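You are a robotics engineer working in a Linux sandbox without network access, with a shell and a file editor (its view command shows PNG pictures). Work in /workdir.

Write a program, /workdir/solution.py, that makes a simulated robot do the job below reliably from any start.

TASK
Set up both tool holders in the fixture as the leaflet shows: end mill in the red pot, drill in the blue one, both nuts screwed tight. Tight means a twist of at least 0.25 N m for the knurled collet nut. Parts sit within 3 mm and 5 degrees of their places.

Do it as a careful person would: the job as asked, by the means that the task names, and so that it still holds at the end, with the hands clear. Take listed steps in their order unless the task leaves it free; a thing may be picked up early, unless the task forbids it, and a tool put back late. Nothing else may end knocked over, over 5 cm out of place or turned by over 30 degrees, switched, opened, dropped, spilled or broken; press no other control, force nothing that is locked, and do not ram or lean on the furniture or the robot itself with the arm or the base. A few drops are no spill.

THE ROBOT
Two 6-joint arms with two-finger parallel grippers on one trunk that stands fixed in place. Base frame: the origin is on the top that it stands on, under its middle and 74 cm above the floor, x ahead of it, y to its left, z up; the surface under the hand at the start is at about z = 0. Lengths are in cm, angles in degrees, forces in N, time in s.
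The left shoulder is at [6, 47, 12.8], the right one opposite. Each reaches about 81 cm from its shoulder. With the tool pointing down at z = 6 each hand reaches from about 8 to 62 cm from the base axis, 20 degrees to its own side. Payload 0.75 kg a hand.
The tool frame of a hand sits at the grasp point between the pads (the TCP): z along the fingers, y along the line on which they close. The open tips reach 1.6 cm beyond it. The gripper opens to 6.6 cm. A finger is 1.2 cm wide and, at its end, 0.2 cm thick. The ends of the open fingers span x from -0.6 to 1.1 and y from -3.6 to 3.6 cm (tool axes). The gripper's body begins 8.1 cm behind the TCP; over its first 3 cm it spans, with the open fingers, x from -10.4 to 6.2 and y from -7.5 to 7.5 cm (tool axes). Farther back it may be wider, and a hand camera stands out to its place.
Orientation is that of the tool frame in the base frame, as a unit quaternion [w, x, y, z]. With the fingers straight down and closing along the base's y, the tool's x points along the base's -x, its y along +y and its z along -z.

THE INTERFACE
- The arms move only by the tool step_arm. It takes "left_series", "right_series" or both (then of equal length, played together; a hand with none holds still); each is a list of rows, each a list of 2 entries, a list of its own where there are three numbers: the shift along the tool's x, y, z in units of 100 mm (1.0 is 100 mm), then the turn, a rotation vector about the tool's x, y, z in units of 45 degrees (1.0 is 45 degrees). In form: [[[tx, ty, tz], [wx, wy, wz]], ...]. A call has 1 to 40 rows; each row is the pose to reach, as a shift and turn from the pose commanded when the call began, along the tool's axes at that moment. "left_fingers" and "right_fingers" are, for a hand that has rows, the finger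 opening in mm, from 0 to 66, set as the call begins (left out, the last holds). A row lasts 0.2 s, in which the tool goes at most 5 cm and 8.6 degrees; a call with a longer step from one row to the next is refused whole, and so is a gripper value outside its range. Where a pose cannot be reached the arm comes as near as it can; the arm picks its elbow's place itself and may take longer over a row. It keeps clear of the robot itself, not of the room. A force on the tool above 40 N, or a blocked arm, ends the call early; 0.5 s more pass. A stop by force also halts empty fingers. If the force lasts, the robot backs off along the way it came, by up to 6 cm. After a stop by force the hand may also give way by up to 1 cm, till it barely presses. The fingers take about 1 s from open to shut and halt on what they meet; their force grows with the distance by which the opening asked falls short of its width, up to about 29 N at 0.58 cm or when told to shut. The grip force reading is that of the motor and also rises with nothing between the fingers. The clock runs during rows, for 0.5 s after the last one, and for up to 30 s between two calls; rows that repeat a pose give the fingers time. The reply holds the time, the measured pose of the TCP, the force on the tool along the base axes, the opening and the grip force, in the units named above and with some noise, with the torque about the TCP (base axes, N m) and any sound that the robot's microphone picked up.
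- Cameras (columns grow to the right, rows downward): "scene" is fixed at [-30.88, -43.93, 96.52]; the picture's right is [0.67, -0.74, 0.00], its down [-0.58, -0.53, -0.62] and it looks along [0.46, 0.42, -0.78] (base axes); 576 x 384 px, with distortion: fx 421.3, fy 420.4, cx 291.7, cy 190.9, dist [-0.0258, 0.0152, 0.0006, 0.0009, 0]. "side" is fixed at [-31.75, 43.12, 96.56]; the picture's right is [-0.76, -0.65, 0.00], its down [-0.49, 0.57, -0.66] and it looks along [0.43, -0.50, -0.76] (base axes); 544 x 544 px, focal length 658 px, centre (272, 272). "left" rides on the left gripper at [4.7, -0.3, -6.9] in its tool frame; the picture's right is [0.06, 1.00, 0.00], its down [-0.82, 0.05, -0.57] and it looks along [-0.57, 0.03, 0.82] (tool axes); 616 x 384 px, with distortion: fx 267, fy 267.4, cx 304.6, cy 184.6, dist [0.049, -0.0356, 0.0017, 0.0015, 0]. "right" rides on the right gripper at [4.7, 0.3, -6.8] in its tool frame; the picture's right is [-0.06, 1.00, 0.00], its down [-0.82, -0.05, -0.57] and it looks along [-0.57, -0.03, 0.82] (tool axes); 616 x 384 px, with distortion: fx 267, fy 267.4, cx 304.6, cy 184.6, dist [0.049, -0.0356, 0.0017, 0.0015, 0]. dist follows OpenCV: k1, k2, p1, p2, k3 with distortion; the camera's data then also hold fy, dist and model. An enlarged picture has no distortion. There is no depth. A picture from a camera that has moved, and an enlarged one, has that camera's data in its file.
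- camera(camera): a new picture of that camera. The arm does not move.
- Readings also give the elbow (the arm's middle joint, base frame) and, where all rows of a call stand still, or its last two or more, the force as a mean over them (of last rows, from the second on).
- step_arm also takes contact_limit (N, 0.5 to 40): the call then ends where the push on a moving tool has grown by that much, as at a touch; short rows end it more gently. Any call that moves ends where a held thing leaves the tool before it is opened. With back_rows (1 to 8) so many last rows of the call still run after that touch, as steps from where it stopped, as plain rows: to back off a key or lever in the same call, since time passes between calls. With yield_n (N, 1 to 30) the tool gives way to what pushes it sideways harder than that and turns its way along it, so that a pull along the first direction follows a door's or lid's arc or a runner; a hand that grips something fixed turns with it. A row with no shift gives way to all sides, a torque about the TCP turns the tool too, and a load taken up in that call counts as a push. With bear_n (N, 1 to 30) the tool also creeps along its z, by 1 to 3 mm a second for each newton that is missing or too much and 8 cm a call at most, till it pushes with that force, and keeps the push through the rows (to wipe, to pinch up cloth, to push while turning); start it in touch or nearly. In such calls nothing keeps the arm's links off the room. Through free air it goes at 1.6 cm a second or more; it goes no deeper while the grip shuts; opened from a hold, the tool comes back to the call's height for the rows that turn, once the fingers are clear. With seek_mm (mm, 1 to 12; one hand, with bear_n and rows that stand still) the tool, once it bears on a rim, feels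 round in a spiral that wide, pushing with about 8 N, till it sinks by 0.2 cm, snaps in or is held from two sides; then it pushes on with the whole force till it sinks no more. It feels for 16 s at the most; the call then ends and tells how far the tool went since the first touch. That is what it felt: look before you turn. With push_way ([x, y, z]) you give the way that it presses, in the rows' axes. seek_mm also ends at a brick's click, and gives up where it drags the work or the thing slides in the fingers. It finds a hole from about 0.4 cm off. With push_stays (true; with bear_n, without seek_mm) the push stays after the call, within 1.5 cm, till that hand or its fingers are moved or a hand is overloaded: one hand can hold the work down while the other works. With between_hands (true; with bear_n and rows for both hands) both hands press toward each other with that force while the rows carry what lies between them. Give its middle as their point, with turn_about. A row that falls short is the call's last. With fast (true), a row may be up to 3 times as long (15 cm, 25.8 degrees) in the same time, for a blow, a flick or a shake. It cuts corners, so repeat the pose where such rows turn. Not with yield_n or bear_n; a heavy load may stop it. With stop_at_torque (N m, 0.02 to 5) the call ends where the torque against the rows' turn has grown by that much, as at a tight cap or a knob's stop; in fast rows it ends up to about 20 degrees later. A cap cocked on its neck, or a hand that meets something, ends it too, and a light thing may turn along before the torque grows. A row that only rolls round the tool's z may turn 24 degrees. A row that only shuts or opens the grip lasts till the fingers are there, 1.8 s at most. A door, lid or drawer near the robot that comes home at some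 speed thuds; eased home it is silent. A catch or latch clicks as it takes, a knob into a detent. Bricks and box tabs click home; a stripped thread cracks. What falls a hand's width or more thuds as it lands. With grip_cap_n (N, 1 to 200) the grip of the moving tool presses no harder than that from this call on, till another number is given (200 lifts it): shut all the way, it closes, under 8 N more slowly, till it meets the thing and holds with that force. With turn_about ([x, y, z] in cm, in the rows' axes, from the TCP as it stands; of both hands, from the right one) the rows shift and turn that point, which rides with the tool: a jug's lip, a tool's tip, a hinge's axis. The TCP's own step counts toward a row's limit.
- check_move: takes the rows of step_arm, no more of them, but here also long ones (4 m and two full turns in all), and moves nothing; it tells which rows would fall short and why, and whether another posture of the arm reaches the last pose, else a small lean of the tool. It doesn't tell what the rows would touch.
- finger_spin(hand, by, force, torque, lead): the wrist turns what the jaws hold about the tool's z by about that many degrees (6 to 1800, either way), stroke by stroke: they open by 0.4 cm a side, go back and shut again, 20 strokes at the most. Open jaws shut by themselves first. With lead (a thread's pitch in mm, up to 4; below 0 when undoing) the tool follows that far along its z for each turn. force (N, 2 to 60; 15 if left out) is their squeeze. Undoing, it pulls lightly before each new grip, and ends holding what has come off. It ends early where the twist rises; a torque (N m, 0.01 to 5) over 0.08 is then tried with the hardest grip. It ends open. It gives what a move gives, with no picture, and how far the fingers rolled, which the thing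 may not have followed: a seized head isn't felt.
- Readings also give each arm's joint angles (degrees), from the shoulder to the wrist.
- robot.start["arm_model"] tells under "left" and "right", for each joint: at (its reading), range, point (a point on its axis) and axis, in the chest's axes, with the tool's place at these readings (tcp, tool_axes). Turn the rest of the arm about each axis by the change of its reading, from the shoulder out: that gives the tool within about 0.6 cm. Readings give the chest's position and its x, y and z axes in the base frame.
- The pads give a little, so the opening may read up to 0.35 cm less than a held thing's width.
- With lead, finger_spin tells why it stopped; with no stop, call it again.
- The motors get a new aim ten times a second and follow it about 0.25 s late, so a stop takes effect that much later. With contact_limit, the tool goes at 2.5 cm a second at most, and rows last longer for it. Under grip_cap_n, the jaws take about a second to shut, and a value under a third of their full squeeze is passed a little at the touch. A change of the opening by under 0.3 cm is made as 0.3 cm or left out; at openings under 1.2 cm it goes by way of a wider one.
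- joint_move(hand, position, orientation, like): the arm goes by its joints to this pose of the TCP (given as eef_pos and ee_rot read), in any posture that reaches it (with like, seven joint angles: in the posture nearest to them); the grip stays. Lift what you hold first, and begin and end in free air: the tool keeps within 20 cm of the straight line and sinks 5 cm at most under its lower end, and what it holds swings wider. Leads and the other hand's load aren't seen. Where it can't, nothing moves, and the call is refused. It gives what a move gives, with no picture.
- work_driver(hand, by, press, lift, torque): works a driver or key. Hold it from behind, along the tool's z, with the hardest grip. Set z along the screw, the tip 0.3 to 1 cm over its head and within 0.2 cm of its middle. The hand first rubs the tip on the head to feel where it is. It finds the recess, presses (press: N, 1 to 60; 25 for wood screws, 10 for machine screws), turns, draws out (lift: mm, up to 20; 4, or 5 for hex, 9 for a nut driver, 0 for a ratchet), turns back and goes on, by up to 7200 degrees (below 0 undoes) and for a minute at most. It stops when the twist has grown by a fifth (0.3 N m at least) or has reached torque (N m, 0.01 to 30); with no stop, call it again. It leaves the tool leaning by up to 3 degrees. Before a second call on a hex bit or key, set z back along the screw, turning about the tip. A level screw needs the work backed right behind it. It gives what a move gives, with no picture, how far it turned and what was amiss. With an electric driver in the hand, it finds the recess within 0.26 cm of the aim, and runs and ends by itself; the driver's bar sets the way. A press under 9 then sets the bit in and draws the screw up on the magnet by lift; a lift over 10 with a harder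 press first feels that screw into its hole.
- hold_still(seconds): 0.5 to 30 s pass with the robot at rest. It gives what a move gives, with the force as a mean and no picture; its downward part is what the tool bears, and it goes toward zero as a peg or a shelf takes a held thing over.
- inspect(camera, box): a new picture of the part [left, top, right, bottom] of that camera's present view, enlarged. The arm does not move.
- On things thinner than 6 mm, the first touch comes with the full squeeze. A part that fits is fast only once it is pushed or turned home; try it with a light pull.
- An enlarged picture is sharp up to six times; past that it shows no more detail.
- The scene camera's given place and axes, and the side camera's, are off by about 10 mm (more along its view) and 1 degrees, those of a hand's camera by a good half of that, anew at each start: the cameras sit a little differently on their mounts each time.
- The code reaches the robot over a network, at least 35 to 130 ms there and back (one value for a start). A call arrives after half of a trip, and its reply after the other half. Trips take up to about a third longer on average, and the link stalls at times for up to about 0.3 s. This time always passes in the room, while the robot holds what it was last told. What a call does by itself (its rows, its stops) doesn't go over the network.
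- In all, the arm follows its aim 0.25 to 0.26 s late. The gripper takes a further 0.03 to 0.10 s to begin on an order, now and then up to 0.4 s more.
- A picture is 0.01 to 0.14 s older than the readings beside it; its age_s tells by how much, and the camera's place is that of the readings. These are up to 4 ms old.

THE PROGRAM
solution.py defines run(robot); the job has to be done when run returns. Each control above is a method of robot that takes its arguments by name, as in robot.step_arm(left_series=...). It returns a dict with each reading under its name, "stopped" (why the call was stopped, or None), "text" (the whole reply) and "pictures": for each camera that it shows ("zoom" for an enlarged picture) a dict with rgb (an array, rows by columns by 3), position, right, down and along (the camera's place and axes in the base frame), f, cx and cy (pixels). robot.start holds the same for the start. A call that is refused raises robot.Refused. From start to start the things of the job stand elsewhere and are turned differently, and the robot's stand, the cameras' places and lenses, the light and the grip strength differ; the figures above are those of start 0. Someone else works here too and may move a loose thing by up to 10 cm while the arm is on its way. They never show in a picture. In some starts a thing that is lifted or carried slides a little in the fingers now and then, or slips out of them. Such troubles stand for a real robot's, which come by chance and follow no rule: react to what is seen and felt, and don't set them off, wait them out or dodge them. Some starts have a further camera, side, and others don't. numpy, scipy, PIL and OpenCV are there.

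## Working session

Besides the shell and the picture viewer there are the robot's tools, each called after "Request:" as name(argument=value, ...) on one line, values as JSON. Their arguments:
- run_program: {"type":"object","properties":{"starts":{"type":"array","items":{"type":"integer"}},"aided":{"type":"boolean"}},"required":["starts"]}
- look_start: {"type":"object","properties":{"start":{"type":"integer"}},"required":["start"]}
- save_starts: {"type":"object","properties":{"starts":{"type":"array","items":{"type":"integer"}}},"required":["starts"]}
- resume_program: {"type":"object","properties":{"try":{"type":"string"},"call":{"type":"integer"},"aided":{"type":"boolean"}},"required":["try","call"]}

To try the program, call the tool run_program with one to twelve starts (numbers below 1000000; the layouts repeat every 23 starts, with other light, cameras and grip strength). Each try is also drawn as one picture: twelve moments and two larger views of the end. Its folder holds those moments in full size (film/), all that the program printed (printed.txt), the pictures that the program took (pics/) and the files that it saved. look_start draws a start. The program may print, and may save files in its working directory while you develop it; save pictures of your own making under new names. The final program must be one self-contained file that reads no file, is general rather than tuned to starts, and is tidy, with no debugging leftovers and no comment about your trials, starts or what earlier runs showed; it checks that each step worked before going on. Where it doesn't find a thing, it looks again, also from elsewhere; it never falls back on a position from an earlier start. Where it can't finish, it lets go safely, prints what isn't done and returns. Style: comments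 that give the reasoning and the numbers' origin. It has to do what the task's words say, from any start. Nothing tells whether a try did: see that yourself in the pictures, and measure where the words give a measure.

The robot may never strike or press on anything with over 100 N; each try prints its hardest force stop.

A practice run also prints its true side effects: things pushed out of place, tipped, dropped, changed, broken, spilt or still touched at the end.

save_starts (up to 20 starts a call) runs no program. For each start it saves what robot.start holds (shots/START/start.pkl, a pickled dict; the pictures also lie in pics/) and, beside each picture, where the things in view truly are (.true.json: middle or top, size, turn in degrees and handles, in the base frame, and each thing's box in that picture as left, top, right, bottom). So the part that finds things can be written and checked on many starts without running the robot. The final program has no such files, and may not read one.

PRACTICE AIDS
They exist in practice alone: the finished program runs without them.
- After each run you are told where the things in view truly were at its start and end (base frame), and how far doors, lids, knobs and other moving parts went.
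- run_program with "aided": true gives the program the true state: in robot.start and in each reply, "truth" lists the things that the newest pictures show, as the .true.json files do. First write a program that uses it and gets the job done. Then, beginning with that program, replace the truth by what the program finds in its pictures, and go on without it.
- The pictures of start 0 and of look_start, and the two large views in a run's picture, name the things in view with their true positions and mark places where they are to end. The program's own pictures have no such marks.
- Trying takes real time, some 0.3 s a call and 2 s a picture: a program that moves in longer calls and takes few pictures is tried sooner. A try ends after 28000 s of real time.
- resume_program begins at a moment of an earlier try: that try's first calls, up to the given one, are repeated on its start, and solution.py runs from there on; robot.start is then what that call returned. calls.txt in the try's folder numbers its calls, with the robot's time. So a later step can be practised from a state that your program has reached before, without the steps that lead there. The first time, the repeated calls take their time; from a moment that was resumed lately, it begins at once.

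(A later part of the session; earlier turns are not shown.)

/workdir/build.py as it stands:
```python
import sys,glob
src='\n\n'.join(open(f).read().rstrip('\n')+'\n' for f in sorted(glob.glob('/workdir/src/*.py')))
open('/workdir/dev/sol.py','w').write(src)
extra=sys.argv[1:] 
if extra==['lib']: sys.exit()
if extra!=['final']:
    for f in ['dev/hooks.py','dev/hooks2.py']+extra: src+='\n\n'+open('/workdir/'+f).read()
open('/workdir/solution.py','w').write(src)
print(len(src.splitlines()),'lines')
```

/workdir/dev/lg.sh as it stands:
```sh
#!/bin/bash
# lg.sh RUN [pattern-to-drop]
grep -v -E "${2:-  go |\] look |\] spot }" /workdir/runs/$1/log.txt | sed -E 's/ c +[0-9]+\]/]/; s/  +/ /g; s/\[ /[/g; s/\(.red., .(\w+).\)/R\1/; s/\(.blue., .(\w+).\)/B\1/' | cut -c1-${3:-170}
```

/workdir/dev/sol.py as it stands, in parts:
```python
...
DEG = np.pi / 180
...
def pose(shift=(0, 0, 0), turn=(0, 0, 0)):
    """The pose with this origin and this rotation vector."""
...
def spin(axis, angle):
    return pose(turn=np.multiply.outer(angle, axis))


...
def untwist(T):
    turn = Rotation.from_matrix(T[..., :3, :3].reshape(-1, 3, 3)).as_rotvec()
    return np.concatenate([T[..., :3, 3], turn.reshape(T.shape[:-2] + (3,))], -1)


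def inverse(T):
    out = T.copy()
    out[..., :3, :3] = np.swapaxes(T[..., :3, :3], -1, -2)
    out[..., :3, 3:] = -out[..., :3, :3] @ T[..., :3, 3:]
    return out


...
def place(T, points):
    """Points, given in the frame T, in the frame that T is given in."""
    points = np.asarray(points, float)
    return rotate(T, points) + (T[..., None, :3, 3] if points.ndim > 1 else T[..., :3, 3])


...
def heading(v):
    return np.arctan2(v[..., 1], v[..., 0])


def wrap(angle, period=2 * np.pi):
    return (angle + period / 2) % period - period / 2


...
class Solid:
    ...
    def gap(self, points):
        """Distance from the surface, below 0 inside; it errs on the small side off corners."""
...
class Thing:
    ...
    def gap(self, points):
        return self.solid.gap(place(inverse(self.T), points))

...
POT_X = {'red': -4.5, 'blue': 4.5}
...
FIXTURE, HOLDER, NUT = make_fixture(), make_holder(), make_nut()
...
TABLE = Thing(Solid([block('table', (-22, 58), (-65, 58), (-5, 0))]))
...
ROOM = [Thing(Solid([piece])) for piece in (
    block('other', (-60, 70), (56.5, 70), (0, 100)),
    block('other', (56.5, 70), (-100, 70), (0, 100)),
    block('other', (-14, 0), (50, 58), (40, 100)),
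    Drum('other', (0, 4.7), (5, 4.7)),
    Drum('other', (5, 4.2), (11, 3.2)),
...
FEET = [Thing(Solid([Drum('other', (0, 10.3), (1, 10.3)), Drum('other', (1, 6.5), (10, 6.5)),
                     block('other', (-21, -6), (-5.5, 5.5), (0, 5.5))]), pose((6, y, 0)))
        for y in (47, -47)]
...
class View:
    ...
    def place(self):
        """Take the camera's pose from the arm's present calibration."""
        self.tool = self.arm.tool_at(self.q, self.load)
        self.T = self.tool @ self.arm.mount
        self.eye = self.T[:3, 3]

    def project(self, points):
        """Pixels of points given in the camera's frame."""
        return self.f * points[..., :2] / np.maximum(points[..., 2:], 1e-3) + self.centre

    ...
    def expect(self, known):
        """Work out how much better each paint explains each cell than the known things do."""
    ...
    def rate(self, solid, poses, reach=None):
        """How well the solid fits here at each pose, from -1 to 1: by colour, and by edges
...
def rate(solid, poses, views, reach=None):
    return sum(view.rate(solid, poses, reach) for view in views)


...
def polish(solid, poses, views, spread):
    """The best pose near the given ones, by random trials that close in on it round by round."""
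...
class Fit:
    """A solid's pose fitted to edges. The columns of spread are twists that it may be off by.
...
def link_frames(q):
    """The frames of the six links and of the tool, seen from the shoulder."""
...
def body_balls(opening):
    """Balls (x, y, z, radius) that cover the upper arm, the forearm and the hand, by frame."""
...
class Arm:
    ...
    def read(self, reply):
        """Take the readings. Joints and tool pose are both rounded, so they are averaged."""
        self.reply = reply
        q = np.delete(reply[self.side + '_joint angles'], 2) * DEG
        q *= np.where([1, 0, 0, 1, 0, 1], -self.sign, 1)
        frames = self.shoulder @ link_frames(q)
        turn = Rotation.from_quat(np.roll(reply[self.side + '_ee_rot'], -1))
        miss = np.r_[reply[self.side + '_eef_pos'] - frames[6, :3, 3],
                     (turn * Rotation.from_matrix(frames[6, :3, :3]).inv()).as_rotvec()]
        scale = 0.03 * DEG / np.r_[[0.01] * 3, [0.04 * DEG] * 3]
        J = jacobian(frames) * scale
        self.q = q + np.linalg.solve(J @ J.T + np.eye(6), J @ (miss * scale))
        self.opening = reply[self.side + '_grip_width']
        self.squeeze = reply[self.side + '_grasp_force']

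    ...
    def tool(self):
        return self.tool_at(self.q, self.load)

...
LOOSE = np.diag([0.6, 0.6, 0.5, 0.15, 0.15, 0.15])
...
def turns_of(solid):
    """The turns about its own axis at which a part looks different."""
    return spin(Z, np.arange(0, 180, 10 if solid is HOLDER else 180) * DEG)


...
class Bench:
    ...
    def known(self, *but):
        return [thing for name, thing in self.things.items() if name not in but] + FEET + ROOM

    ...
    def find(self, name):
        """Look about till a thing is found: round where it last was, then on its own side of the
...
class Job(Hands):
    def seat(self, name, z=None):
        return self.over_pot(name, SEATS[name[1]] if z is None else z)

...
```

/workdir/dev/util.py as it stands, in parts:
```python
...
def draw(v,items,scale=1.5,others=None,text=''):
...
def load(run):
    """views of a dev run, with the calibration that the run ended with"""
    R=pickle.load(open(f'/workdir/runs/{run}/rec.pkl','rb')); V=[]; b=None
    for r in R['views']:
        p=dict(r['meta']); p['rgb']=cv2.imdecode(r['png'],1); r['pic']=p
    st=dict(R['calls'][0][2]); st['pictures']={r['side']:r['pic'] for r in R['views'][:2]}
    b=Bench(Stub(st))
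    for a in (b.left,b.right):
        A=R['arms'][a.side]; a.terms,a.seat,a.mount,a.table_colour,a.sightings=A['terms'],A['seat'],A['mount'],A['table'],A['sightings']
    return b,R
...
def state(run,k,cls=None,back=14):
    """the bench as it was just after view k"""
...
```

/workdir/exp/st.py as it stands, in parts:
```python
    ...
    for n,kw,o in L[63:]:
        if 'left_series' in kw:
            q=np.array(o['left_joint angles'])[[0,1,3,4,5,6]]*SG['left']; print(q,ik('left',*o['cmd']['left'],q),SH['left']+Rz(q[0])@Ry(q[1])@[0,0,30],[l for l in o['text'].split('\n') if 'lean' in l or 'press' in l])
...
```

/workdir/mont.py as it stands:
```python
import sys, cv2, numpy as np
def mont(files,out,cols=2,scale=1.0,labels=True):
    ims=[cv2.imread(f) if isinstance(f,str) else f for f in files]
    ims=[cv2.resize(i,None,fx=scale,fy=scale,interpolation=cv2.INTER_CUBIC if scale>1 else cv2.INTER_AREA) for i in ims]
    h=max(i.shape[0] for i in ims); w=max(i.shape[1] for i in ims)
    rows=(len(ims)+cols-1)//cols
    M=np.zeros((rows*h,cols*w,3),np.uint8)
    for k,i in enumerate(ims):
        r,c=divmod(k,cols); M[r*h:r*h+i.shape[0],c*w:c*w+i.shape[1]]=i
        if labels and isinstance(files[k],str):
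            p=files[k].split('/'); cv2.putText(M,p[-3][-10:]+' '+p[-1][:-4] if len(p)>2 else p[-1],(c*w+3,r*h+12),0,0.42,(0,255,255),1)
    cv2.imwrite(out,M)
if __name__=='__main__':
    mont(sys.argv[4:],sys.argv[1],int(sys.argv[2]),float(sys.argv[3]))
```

```bash
cd /workdir; ls runs | tail -20; ls runs/015_start1; dev/lg.sh 015_start1 | tail -n +8 | cut -c1-150 | head -150
```

```text
012_start2
012_start5
012_start6
012_start8
012_start9
013_start1
013_start6
013_start7
014_start1
014_start11
014_start14
014_start3
014_start6
014_start9
015_start1
015_start11
015_start13
015_start16
015_start3
015_start6
calls.txt
cp_collet.pkl
cp_cutter.pkl
cp_turn.pkl
film
film.png
log.txt
pics
printed.txt
rec.pkl
solution.py
[39 111.2] settle True miss [-0.09 0.09 0.12]
[40 113.4] lower 4.00 short -0.02 tcp [14.24 -8.37 15.23] F [1.2, -0.7, -1.5]
[41 115.5] lower 3.96 short 0.28 tcp [14.11 -8.33 11.54] F [1.4, 3.5, 1.3]
[42 116.7] fingers (4.8999999999999995,) -> 4.96 0.5 z 11.72
[43 118.1] fingers (5.6,) -> 5.57 0.0 z 11.72
[44 120.3] choose Rholder True None
[44 120.3] choose Rholder False left (8.2, 4.6, 1.0) open 6.6 foot [-7.36 0. -2.2 ] slant -110.0 side 0.0
[46 129.1] confirm True [-4.22 22.03 2.08] tilt 90.1 (0.81, 331, 0.08)
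[48 133.2] settle True miss [0. 0.02 0.02]
[49 134.9] fingers (0,) -> 4.55 29.3 z 2.48
[51 136.6] measure foot [-7.55 -0.15 -1.86] slant -107.0 side 1.0 | [-4.23 22.15 4.65] tilt 87.7 (0.56, 271, 0.2) w 4.52
[54 147.1] measure foot [-7.56 -0.16 -1.84] slant -106.8 side 1.0 | [30.2 27.47 9.11] tilt 90.3 (0.39, 275, 0.06) w 4.52
[56 152.4] fingers (4.869999999999999,) -> 4.84 0.1 z 2.46
[57 153.4] fingers (5.6,) -> 5.63 0.2 z 2.46
[62 160.6] choose Rholder True left (8.2, 4.6, 1.0) open 6.6 foot [-7.36 0. 3.4 ] slant -70.0 side 0.0
[64 163.5] confirm False [30.69 27.15 1.93] tilt 89.1 (0.04, 254, 0.24)
[64 163.5] STUCK the holder for the red pot is no longer where it was
[65 164.5] fingers (6.1,) -> 6.09 0.1 z 9.23
[72 177.8] choose Rholder True left (8.2, 4.6, 1.0) open 6.6 foot [7.45 0. 4.7 ] slant 60.0 side 0.0
[74 182.1] confirm True [20.8 28.24 2.09] tilt 90.7 (0.86, 273, 0.05)
[76 186.1] settle True miss [0.09 0.1 0.07]
[77 187.8] fingers (0,) -> 4.55 29.4 z 2.23
[79 189.5] measure foot [7.24 -0.07 4.56] slant 59.0 side 0.2 | [20.91 28.29 4.97] tilt 90.1 (0.51, 214, 0.33) w 4.55
[81 198.6] measure foot [7.23 -0.06 4.55] slant 58.4 side 0.2 | [14.26 0.76 10.39] tilt 0.7 (0.61, 206, 0.04) w 4.55
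[83 200.8] measure foot [7.23 -0.06 4.55] slant 58.3 side 0.2 | [13.72 0.75 10.42] tilt 0.9 (0.46, 227, 0.09) w 4.55
[85 202.8] measure foot [7.24 -0.05 4.54] slant 58.4 side 0.2 | [14.04 0.37 11. ] tilt 0.5 (0.46, 224, 0.08) w 4.55
[87 204.9] measure foot [7.22 -0.06 4.57] slant 58.2 side 0.2 | [13.78 0.6 10.93] tilt 0.3 (0.63, 204, 0.06) w 4.55
[89 208.2] settle True miss [0.05 -0.12 0.09]
[90 210.6] lower 4.00 short -0.09 tcp [13.45 0.8 15.57] F [1.3, -1.4, -1.7]
[91 212.8] lower 3.93 short -0.03 tcp [13.46 0.86 11.61] F [2.6, -0.5, -1.4]
[92 214.8] fingers (4.8999999999999995,) -> 4.93 0.1 z 11.50
[93 215.6] fingers (5.6,) -> 5.63 0.0 z 11.53
[99 229.0] CHECKPOINT turn call 99
[103 235.4] inspect Bholder [0.13 -0.03 2.79] tilt 0.4 yaw -62.4 0.72 528
[103 235.4] [(array([13. , 0.7, 9.3]), 0, -121.0), (array([13. , -8.7, 9.3]), 0, 31.0)]
[107 247.0] settle True miss [-0.03 0.03 0.08]
[108 248.6] fingers (0, 20) -> 3.19 18.0 z 14.71
[112 268.7] fingers (3.45,) -> 3.48 0.2 z 13.98
[113 269.6] fingers (4.2,) -> 4.18 0.1 z 13.98
[118 277.7] inspect Bholder [0.02 0.13 2.75] tilt 0.3 yaw -56.3 0.76 517
[118 277.7] [(array([13. , 0.7, 9.3]), 0, -121.0), (array([13.2, -8.5, 9.3]), 0, -147.0)]
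[126 293.7] settle True miss [-0.04 -0.02 0.09]
[127 295.1] fingers (0, 20) -> 3.19 17.7 z 14.65
[131 312.7] fingers (2.23,) -> 2.2 0.0 z 14.01
[132 313.6] fingers (4.2,) -> 4.21 0.1 z 14.01
[137 321.1] inspect Bholder [0.17 0.26 2.67] tilt 4.3 yaw -3.4 0.78 524
[137 321.1] [(array([13. , 0.7, 9.3]), 0, -121.0), (array([12.8, -8.5, 9.2]), 5, 86.0)]
[141 330.4] settle True miss [0.03 -0. 0.06]
[142 331.8] fingers (0, 20) -> 3.13 17.6 z 14.61
[145 347.0] !! step_arm stopped in row 12 (right hand): the held thing left the tool; the commanded pose is now the measured one []
[146 349.3] fingers (0.35,) -> 0.41 0.0 z 14.32
[147 350.6] fingers (4.2,) -> 4.21 0.1 z 14.32
[152 358.7] inspect Rholder [-0.47 -0.2 2.78] tilt 0.8 yaw -32.5 0.75 527
[152 358.7] [(array([12.8, 1.1, 9.3]), 0, -122.0), (array([12.6, -7.9, 8.4]), 0, 89.0)]
[156 370.0] settle True miss [0. -0.01 0.17]
[157 371.5] fingers (0, 20) -> 3.19 17.6 z 14.60
[160 384.4] !! step_arm stopped in row 12 (right hand): the torque grew by the amount asked; the commanded pose is now the measured one []
[161 385.6] fingers (3.48,) -> 3.45 0.1 z 13.82
[162 387.0] fingers (4.2,) -> 4.23 0.1 z 13.83
[167 395.4] inspect Rholder [-0.65 -0.46 2.7 ] tilt 3.3 yaw -47.8 0.69 505
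[167 395.4] [(array([12.8, 1.1, 9.2]), 4, 83.0), (array([12.6, -8. , 8.4]), 0, 89.0)]
[171 404.9] settle True miss [0.03 0.03 0.04]
[172 406.5] fingers (0, 20) -> 3.13 18.2 z 14.61
[176 425.2] fingers (2.87,) -> 2.9 0.0 z 13.92
[177 426.6] fingers (4.2,) -> 4.21 0.2 z 13.92
[182 434.2] inspect Rholder [-0.56 -0.47 2.64] tilt 3.6 yaw 13.1 0.64 512
[182 434.2] [(array([12.9, 1. , 9.2]), 4, 84.0), (array([12.6, -8. , 8.4]), 0, 89.0)]
[186 444.9] settle True miss [-0.03 0.03 0.06]
[187 446.4] fingers (0, 20) -> 3.16 18.4 z 14.42
[189 455.2] !! step_arm stopped in row 25 (right hand): the torque grew by the amount asked; the commanded pose is now the measured one []
[190 457.2] fingers (1.3900000000000001,) -> 1.39 0.1 z 14.19
[191 458.8] fingers (4.2,) -> 4.18 0.1 z 14.19
[200 477.0] CHECKPOINT collet call 200
[200 477.0] choose Bcollet True None
[200 477.0] choose Bcollet False right (2.75, 2.53, 0.5) open 4.5 foot [0.35 0. 3.85] slant 0.0 side 0.0
[202 483.3] confirm True [9.04 -31.11 -0.04] tilt 0.3 (0.6, 192, 0.03)
[203 485.9] settle True miss [-0.07 0.03 -0.23]
[204 487.0] fingers (0,) -> 2.38 30.2 z 3.96
[206 488.9] measure foot [0.41 0.03 3.72] slant 0.0 side -0.1 | [9.04 -31.23 4.08] tilt 0.5 (0.65, 161, 0.03) w 2.38
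[208 492.5] measure foot [0.22 0.04 3.83] slant -2.3 side -0.4 | [0.14 -18.87 6.76] tilt 2.3 (0.49, 160, 0.16) w 2.38
[210 497.9] fingers (2.73,) -> 2.78 0.0 z 4.00
[211 498.8] fingers (3.53,) -> 3.57 0.1 z 4.00
[218 511.6] choose Bcollet True None
[218 511.6] choose Bcollet False right (2.75, 2.53, 0.5) open 4.5 foot [0.35 0. 3.85] slant 0.0 side 0.0
[220 517.8] confirm True [0.22 -18.29 0.02] tilt 0.2 (0.55, 191, 0.02)
[222 521.6] settle True miss [-0.07 -0.05 0.01]
[223 522.7] fingers (0,) -> 2.38 30.1 z 3.75
[225 524.5] measure foot [-0.13 0.07 3.7 ] slant -4.8 side -0.8 | [0.05 -17.89 2.91] tilt 4.8 (0.49, 161, 0.04) w 2.38
[227 526.9] measure foot [0.2 -0.01 3.52] slant -1.0 side 0.8 | [1.27 -20.19 7.11] tilt 4.2 (0.45, 160, 0.11) w 2.38
[229 531.5] fingers (2.73,) -> 2.7 0.0 z 3.70
[230 532.9] fingers (3.53,) -> 3.48 0.1 z 3.70
[235 540.5] choose Bcollet True None
[235 540.5] choose Bcollet False right (2.75, 2.53, 0.5) open 4.5 foot [0.35 0. 3.85] slant 0.0 side 0.0
[237 546.0] confirm True [1.55 -20.21 -0.01] tilt 0.0 (0.55, 192, 0.03)
[240 551.4] settle True miss [0.02 0.09 0.03]
[241 552.5] fingers (0,) -> 2.41 30.0 z 3.77
[243 554.3] measure foot [0.16 0.05 3.54] slant -1.2 side -0.7 | [1.4 -20.33 3.19] tilt 0.8 (0.37, 125, 0.13) w 2.41
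[245 556.8] measure foot [0.2 -0.01 3.51] slant -0.8 side 0.3 | [-1.46 -21.2 7.12] tilt 1.1 (0.37, 167, 0.22) w 2.41
[247 561.6] fingers (2.7600000000000002,) -> 2.73 0.0 z 3.78
[248 562.5] fingers (3.53,) -> 3.51 0.1 z 3.78
[255 573.5] STUCK the fingers cannot get at the collet for the blue pot
[256 575.6] fingers (4.029999999999999,) -> 4.0 0.1 z 14.99
[262 584.8] choose Bcollet True None
[262 584.8] choose Bcollet False right (2.75, 2.53, 0.5) open 4.5 foot [0.35 0. 3.85] slant 0.0 side 0.0
[264 592.4] confirm True [-1.45 -21.2 -0.07] tilt 0.2 (0.55, 192, 0.07)
[265 595.0] settle True miss [-0.03 -0.01 -0.21]
[266 596.1] fingers (0,) -> 2.41 30.1 z 3.93
[268 597.9] measure foot [0.26 0.03 3.76] slant -0.9 side -0.3 | [-1.5 -21.25 3.01] tilt 1.0 (0.33, 163, 0.22) w 2.41
[270 600.1] measure foot [0.29 -0.05 3.75] slant -0.6 side 1.1 | [-2.43 -22.63 6.9 ] tilt 1.6 (0.39, 124, 0.07) w 2.41
[272 605.5] fingers (2.7600000000000002,) -> 2.81 0.0 z 3.92
[273 606.3] fingers (3.53,) -> 3.51 0.0 z 3.92
[278 614.7] choose Bcollet True None
[278 614.7] choose Bcollet False right (2.75, 2.53, 0.5) open 4.5 foot [0.35 0. 3.85] slant 0.0 side 0.0
[280 619.1] confirm True [-1.99 -22.61 0.06] tilt 0.3 (0.61, 192, 0.04)
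[281 621.5] settle True miss [0.05 -0.03 -0.24]
[282 622.6] fingers (0,) -> 2.41 29.7 z 4.10
[284 624.4] measure foot [0.3 -0.03 3.9 ] slant -0.6 side 0.9 | [-2.02 -22.74 3.11] tilt 0.9 (0.4, 160, 0.06) w 2.41
[286 626.7] measure foot [0.3 -0.05 3.9 ] slant -0.7 side 1.4 | [-1.48 -20.59 7.05] tilt 0.4 (0.36, 126, 0.05) w 2.41
[288 631.2] fingers (2.7600000000000002,) -> 2.73 0.0 z 3.45
[289 631.9] fingers (3.53,) -> 3.54 0.1 z 3.44
[358 928.9] STUCK the collet for the blue pot is not to be seen
[359 930.0] fingers (4.029999999999999,) -> 4.0 0.1 z 22.50
[365 942.6] choose Bcollet True None
[365 942.6] choose Bcollet False right (2.75, 2.53, 0.5) open 4.5 foot [0.35 0. 3.85] slant 0.0 side 0.0
[367 950.3] confirm True [-0.69 -20.29 0.01] tilt 0.0 (0.53, 191, 0.07)
[369 954.3] settle True miss [0.07 0.07 0.15]
[370 955.5] fingers (0,) -> 2.38 29.8 z 3.70
[372 957.2] measure foot [0.12 0.02 3.6 ] slant -3.4 side 0.3 | [-0.97 -19.97 3.11] tilt 3.2 (0.46, 165, 0.1) w 2.38
[374 959.5] measure foot [0.3 -0.02 3.5 ] slant -1.3 side 0.9 | [-1.01 -21.51 7.06] tilt 1.6 (0.61, 165, 0.08) w 2.38
[376 964.3] fingers (2.73,) -> 2.78 0.0 z 3.70
[377 965.3] fingers (3.53,) -> 3.57 0.1 z 3.70
[382 973.3] choose Bcollet True None
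[382 973.3] choose Bcollet False right (2.75, 2.53, 0.5) open 4.5 foot [0.35 0. 3.85] slant 0.0 side 0.0
[384 978.1] confirm True [-1.22 -21.19 -0.01] tilt 0.2 (0.55, 192, 0.02)
[386 982.1] settle True miss [0.01 0.07 0.07]
[387 983.2] fingers (0,) -> 2.41 30.3 z 3.70
[389 985.0] measure foot [-0.09 0.05 3.52] slant -6.4 side -0.5 | [-1.37 -20.96 3.18] tilt 5.9 (0.48, 166, 0.07) w 2.41
[391 987.1] measure foot [0.18 0.02 3.49] slant -1.1 side 0.3 | [-0.98 -24.75 6.99] tilt 5.3 (0.65, 168, 0.02) w 2.41
[393 991.9] fingers (2.7600000000000002,) -> 2.73 0.0 z 3.73
[394 992.8] fingers (3.53,) -> 3.51 0.0 z 3.72
[401 1004.6] choose Bcollet True None
[401 1004.6] choose Bcollet False right (2.75, 2.53, 0.5) open 4.5 foot [0.35 0. 3.85] slant 0.0 side 0.0
[403 1009.6] confirm True [-0.94 -24.86 0.02] tilt 0.2 (0.57, 191, 0.03)
[405 1013.5] settle True miss [0.01 0.11 -0.01]
[406 1014.7] fingers (0,) -> 2.38 30.1 z 3.82
[408 1016.5] measure foot [0.09 -0.01 3.58] slant -1.3 side 0.9 | [-1.01 -24.89 3.37] tilt 1.3 (0.38, 125, 0.02) w 2.38
[410 1018.5] measure foot [0.11 0. 3.56] slant -1.2 side 0.7 | [-0.67 -24.57 7.09] tilt 0.4 (0.71, 160, 0.11) w 2.38
[412 1022.9] fingers (2.73,) -> 2.78 0.0 z 3.77
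[413 1023.8] fingers (3.53,) -> 3.57 0.0 z 3.76
[420 1036.2] STUCK the fingers cannot get at the collet for the blue pot
```

```bash
cd /workdir && cat > dev/t18.py <<'E'
from util import *
ims=[]
for run in ('015_start1','015_start6','015_start13'):
    b,R=load(run)
    for k,r in enumerate(R['views']):
        if r['side']!='right' or 'things' not in r or not r.get('truth'): continue
        if not (4.5<r['opening']<4.75): continue
        h,_=state(run,k,Job,1); v=h.views[-1]
        if v.tool[2,3]<18 or v.tool[2,2]>-0.99: continue
        c=min(POT_X,key=lambda c:np.linalg.norm(h.seat((c,'holder'))[:2,3]-v.tool[:2,3])); n=(c,'holder')
        tr=[t for t in r['truth'] if 'holder' in t['name']]; t=min(tr,key=lambda t:np.linalg.norm(np.array(t['centre'][:2])-v.tool[:2,3]))
        fx=[t for t in r['truth'] if 'fixture' in t['name']][0]
        others=h.known(n); v.expect([TABLE]+others)
        yaws=np.arange(0,180,2)*DEG; P=h.seat(n,2.78)@spin(Z,yaws)
        sc=v.rate(HOLDER,P,3)
        fits=[Fit(HOLDER,P[i],[v],others,np.diag([.1,.1,.05,.02,.02,.05]),(3,2,2)) for i in range(0,90,4)]
        f=max(fits,key=lambda f:f.support); y=lambda T:wrap(heading((inverse(h.seat(n))@T)[:3,0]),np.pi)/DEG
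        print(run,k,c,'true',round(wrap(t['yaw']-fx['yaw'],180)),t['tilt'],'rate',round(y(P[sc.argmax()])),'fit',round(y(f.T),1),round(f.support,2),f.count)
        if len(ims)<4: ims.append(draw(v,[(HOLDER,f.T)],2.5)[200:800,470:1070])
cv2.imwrite('/workdir/v/a.png',cv2.resize(np.vstack([np.hstack(ims[:2]),np.hstack(ims[2:])]),None,fx=.8,fy=.8))
E
cd dev && python3 ../build.py lib && python3 t18.py
```

```text
015_start1 37 blue true -59 0 rate -62 fit -65.6 0.5 232
015_start1 40 blue true -57 0 rate 40 fit -59.6 0.62 234
015_start1 43 blue true -4 5 rate 18 fit 19.5 0.52 237
015_start1 46 red true -31 0 rate 0 fit 33.5 0.48 241
015_start1 49 red true -6 4 rate -8 fit 41.8 0.45 231
015_start1 52 red true -5 4 rate 76 fit -20.0 0.44 232
015_start6 21 blue true -70 0 rate -72 fit 62.4 0.52 236
015_start6 24 blue true -73 0 rate 72 fit 86.1 0.62 220
015_start6 27 blue true -73 0 rate 10 fit -76.4 0.63 224
015_start6 30 red true 5 4 rate -14 fit 56.1 0.39 221
015_start13 29 blue true -25 0 rate -14 fit -21.1 0.6 252
015_start13 34 red true -51 0 rate -2 fit -50.9 0.78 236
015_start13 37 red true -54 0 rate -2 fit -53.5 0.55 235
```

View /workdir/v/a.png

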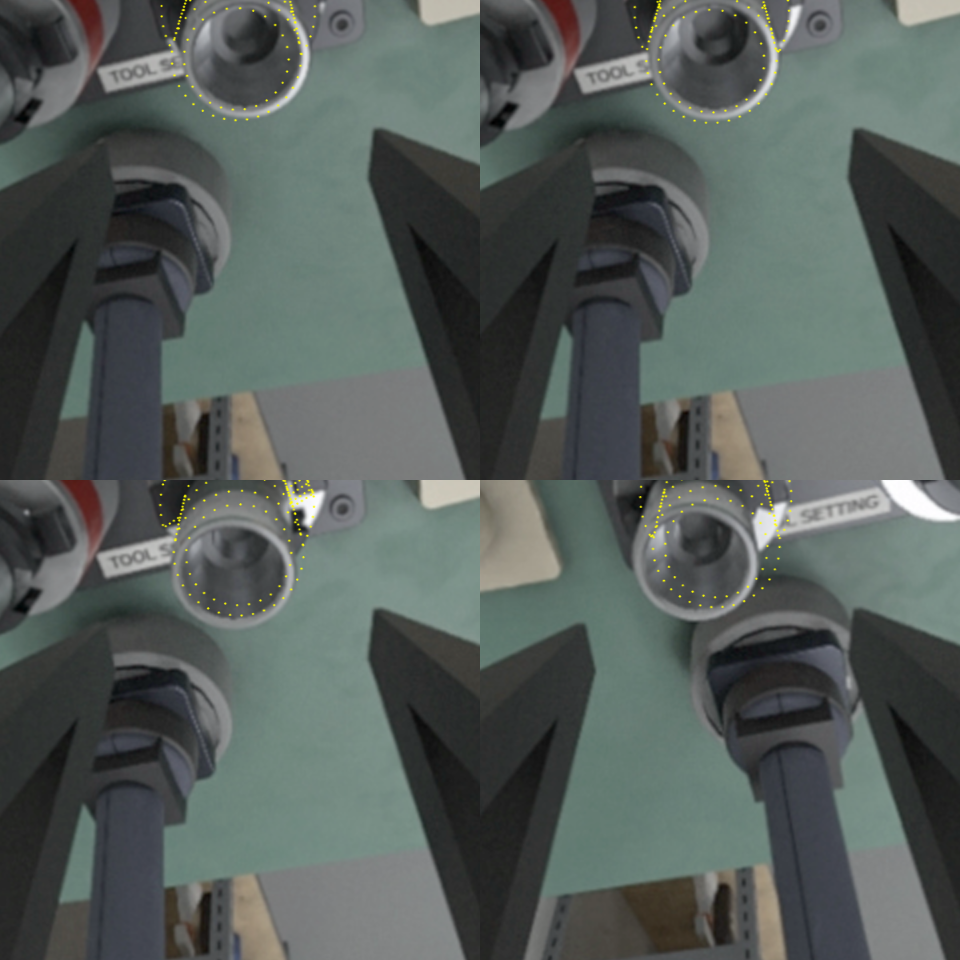

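```bash
cd /workdir/dev && cat > t19.py <<'E'
from util import *
ims=[]
for run,k in (('015_start1',37),('015_start1',35),('015_start6',21),('015_start6',20),('015_start13',29),('015_start13',28)):
    h,_=state(run,k,Job,1); v=h.views[-1]
    c=min(POT_X,key=lambda c:np.linalg.norm(h.seat((c,'holder'))[:2,3]-v.tool[:2,3])) if k in (37,21,29) else 'blue'
    p=v.project(place(inverse(v.T),h.seat((c,'holder'),10)[:3,3])); print(run,k,v.rec['anchored'],np.linalg.norm(v.eye-h.seat((c,'holder'),10)[:3,3]).round(1))
    im=draw(v,[],2.5); x,y=(p*2.5).astype(int); im=cv2.copyMakeBorder(im,200,200,200,200,0)
    ims.append(im[y+200-160:y+200+160,x+200-160:x+200+160])
cv2.imwrite('/workdir/v/a.png',np.vstack([np.hstack(ims[::2]),np.hstack(ims[1::2])]))
E
python3 t19.py
```

```text
015_start1 37 True 19.0
015_start1 35 True 29.0
015_start6 21 True 19.1
015_start6 20 True 27.0
015_start13 29 True 19.4
015_start13 28 True 26.8
```

View /workdir/v/a.png

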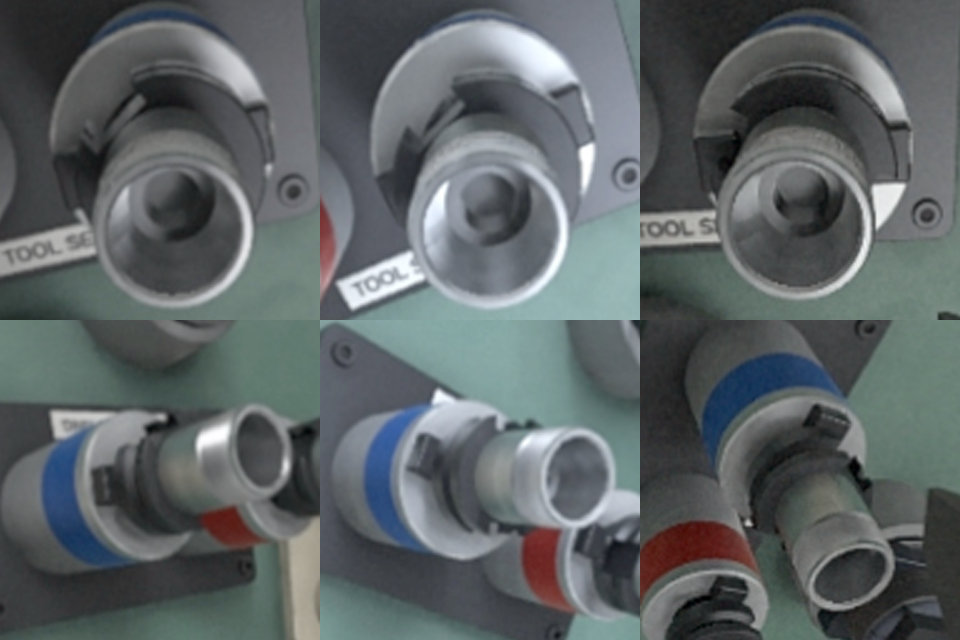

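```bash
cd /workdir/dev && cat > t20.py <<'E'
from util import *
ims=[]
for run,ks in (('015_start1',(34,35,36,37)),('015_start6',(19,20,21)),('015_start13',(27,28,29,32,33,34,35,36))):
  for k in ks:
    h,R=state(run,k,Job,1); v=h.views[-1]; out=[]
    f=Fit(FIXTURE,h.things['fixture'].T,[v],h.known('fixture'),LOOSE/3,(3,2,2))
    d=untwist(inverse(h.things['fixture'].T)@f.T)
    C=np.sqrt(np.diag(np.linalg.inv(f.weight)))
    for c in POT_X:
        n=(c,'holder'); o=h.known(n); v.expect([TABLE]+o)
        z=h.things[n].T[2,3]; z=2.78 if z>2.35 else 1.9
        g,_=polish(HOLDER,h.seat(n,z)@turns_of(HOLDER),[v],np.diag([.15,.15,.001,.001,.001,.1]))
        F=Fit(HOLDER,g,[v],o,np.diag([.3,.3,.001,.001,.001,.1]))
        out.append((c,(inverse(h.seat(n,z))@F.T)[:2,3],round(F.support,2)))
    print(run,k,f'{f.support:.2f}',f.count,d[:3],d[3:]/DEG,'sd',C[:3],C[3:]/DEG,*out)
    if k==37: ims.append(draw(v,[(FIXTURE,h.things['fixture'].T),(HOLDER,h.seat(('blue','holder'),2.78))],2.5)[:420,300:1100])
cv2.imwrite('/workdir/v/a.png',np.vstack(ims))
E
python3 t20.py | sed 's/array//g; s/np.float64//g'
```

```text
015_start1 34 0.87 286 [-0.01  0.   -0.01] [ 0.01  0.02 -0.06] sd [0.01 0.09 0.05] [0.22 0.16 0.15] ('red', ([-0.39,  0.01]), (0.76)) ('blue', ([0.27, 0.01]), (0.65))
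015_start1 35 0.85 277 [ 0.02 -0.01  0.06] [-0.17  0.15  0.07] sd [0.02 0.04 0.06] [0.23 0.17 0.15] ('red', ([-0.16, -0.05]), (0.6)) ('blue', ([-0.53, -0.06]), (0.63))
015_start1 36 0.86 352 [-0.    0.    0.01] [ 0.08  0.06 -0.03] sd [0.01 0.02 0.04] [0.17 0.14 0.11] ('red', ([-0.17, -0.03]), (0.66)) ('blue', ([-0.31,  0.32]), (0.48))
015_start1 37 0.82 256 [-0.02 -0.02 -0.07] [-0.11  0.09  0.06] sd [0.01 0.01 0.04] [0.14 0.13 0.11] ('red', ([-0.18, -0.05]), (0.75)) ('blue', ([0.23, 0.02]), (0.63))
015_start6 19 0.93 290 [ 0.01 -0.   -0.02] [-0.06 -0.15 -0.01] sd [0.01 0.04 0.05] [0.19 0.15 0.12] ('red', ([-0.03,  0.36]), (0.63)) ('blue', ([-1.  , -0.06]), (0.41))
015_start6 20 0.79 311 [0.02 0.   0.04] [-0.05  0.01  0.02] sd [0.01 0.03 0.06] [0.21 0.17 0.13] ('red', ([0.  , 0.27]), (0.69)) ('blue', ([-0.44, -0.37]), (0.64))
015_start6 21 0.84 234 [-0.02 -0.03 -0.12] [-0.31  0.05 -0.02] sd [0.01 0.01 0.04] [0.14 0.14 0.11] ('red', ([-0.02,  0.28]), (0.44)) ('blue', ([ 0.03, -0.18]), (0.65))
015_start13 27 0.84 296 [-0.02 -0.01 -0.01] [-0.02  0.07 -0.04] sd [0.02 0.05 0.05] [0.19 0.19 0.16] ('red', ([-0.03, -0.06]), (0.75)) ('blue', ([0.09, 0.07]), (0.51))
015_start13 28 0.88 330 [-0.03 -0.   -0.03] [ 0.14  0.16 -0.13] sd [0.02 0.02 0.05] [0.16 0.18 0.13] ('red', ([-0.06, -0.09]), (0.83)) ('blue', ([-0.29, -0.47]), (0.7))
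015_start13 29 0.84 250 [-0.03 -0.03 -0.07] [-0.21  0.14 -0.07] sd [0.01 0.01 0.04] [0.14 0.13 0.11] ('red', ([-0.02, -0.07]), (0.63)) ('blue', ([0.19, 0.1 ]), (0.71))
015_start13 32 0.89 322 [0.02 0.   0.  ] [-0.01 -0.22 -0.04] sd [0.01 0.01 0.04] [0.13 0.11 0.09] ('red', ([-0.57, -0.06]), (0.62)) ('blue', ([ 0.  , -0.02]), (0.71))
015_start13 33 0.89 286 [ 0.01 -0.01  0.01] [-0.01 -0.05 -0.05] sd [0.01 0.01 0.02] [0.08 0.12 0.09] ('red', ([ 0.33, -0.31]), (0.44)) ('blue', ([-0.  , -0.02]), (0.68))
015_start13 34 0.76 251 [0.01 0.01 0.03] [ 0.07 -0.19  0.08] sd [0.01 0.01 0.04] [0.14 0.13 0.11] ('red', ([ 0.05, -0.05]), (0.64)) ('blue', ([0.05, 0.05]), (0.74))
015_start13 35 0.89 335 [ 0.04 -0.    0.01] [-0.07 -0.42 -0.05] sd [0.01 0.01 0.06] [0.19 0.14 0.11] ('red', ([-0.5 ,  0.22]), (0.65)) ('blue', ([-0.  ,  0.01]), (0.85))
015_start13 36 0.83 171 [ 0.01 -0.02  0.  ] [-0.06 -0.04 -0.06] sd [0.02 0.03 0.04] [0.17 0.19 0.16] ('red', ([-0.19,  0.29]), (0.49)) ('blue', ([ 0.  , -0.04]), (0.71))
```

View /workdir/v/a.png

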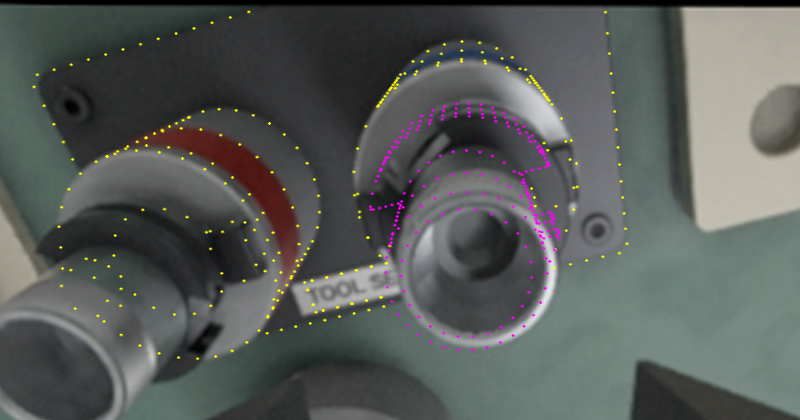

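```bash
cd /workdir/dev && cat > t21.py <<'E'
from util import *
for run in sorted(os.listdir('/workdir/runs')):
    if run<'010' or not os.path.exists(f'/workdir/runs/{run}/rec.pkl'): continue
    R=pickle.load(open(f'/workdir/runs/{run}/rec.pkl','rb'))
    for i,(n,kw,r) in enumerate(R['calls']):
        if 'out of reach' in r['text']:
            side='left' if 'left_series' in kw else 'right'
            q=np.delete(r[side+'_joint angles'],2)*DEG*np.where([1,0,0,1,0,1],-1 if side=='left' else 1,1)
            F=pose((6,47 if side=='left' else -47,12.8))@link_frames(q); B=body_balls(round(r[side+'_grip_width'],1))[6]; P=place(F[6],B[:,:3])
            g=[(t.gap(P)-B[:,3]) for t in FEET+ROOM[3:6]]
            hand=place(inverse(F[1]),P); own=np.linalg.norm(hand-np.clip(hand[:,2:],0,30)*Z,axis=1)-B[:,3]
            print(run,i+1,side,F[6,:3,3],(q/DEG).round(),'gaps',np.array([x.min() for x in g]),'own',own.min().round(1),B[own.argmin()],[l[l.find('reach'):][:110] for l in r['text'].split('\n') if 'out of reach' in l])
E
python3 t21.py | cut -c1-330
```

```text
011_start14 24 right [ 11.2  -43.86  18.93] [-22. -48. 139.  15. 112. -73.] gaps [75.54  5.86 39.49 38.31 35.21] own 6.7 [0.9  3.47 1.6  0.  ] ["reach, approached as far as the arm can: row 3 (row 3: the arm would meet the robot's body; short by 0.8 cm an"]
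011_start14 51 right [  9.26 -39.65  17.31] [ -9. -47. 146.  24. 111. -19.] gaps [73.05  4.16 34.03 32.78 33.63] own 5.0 [ 1.27 -4.31 -0.3   0.  ] ["reach, approached as far as the arm can: row 13 (row 13: the arm would meet the robot's body; short by 0.9 cm "]
011_start14 63 right [ 18.39 -29.23  26.41] [  25.  -36.  121.   33.   89. -175.] gaps [64.4  14.6  32.78 29.67 27.32] own 16.0 [-9.2  6.3 -9.3  1.2] ['reach, approached as far as the arm can: row 4 (row 4: joint 6 at its end (1 is at the shoulder); short by 1.0']
011_start3 33 right [  8.2  -47.35  19.57] [-95. -51. 140.   7. 122. 113.] gaps [81.19  6.33 42.25 41.06 39.3 ] own 4.3 [-0.1   3.47  1.6   0.  ] ["reach, approached as far as the arm can: row 11 (row 11: the arm would meet the robot's body; short by 0.6 cm "]
011_start3 36 right [  9.23 -45.94  20.36] [-69. -56. 139.  11. 121.  64.] gaps [80.    8.   40.93 39.63 39.02] own 4.4 [-0.1  -3.47  1.6   0.  ] ["reach, approached as far as the arm can: row 12 (row 12: the arm would meet the robot's body; short by 0.2 cm "]
011_start3 39 right [  6.42 -49.39  25.43] [-71. -51. 126.  -1. 126. 112.] gaps [83.65 12.71 45.56 43.76 41.69] own 8.8 [-0.1  -3.47  1.6   0.  ] ['reach, approached as far as the arm can: row 10 (row 10: joint 5 at its end (1 is at the shoulder); short by 1']
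015_start11 40 left [7.92 3.24 3.59] [-85.  16. 109.  -9.  41. -58.] gaps [22.01 32.67  0.92  0.97  0.44] own 29.4 [  0.   2. -19.   4.] ["reach, approached as far as the arm can: row 2 (row 2: the arm would meet the robot's body; short by 0.5 cm an"]
015_start13 160 right [  9.88 -32.8    4.89] [ 74. -31. 155.   0.  56. -26.] gaps [58.32  0.69 20.35 19.1  20.45] own 7.1 [ 5.   6.3 -9.3  1.2] ["reach, approached as far as the arm can: row 7 (row 7: the arm would meet the robot's body; short by 0.3 cm an"]
```

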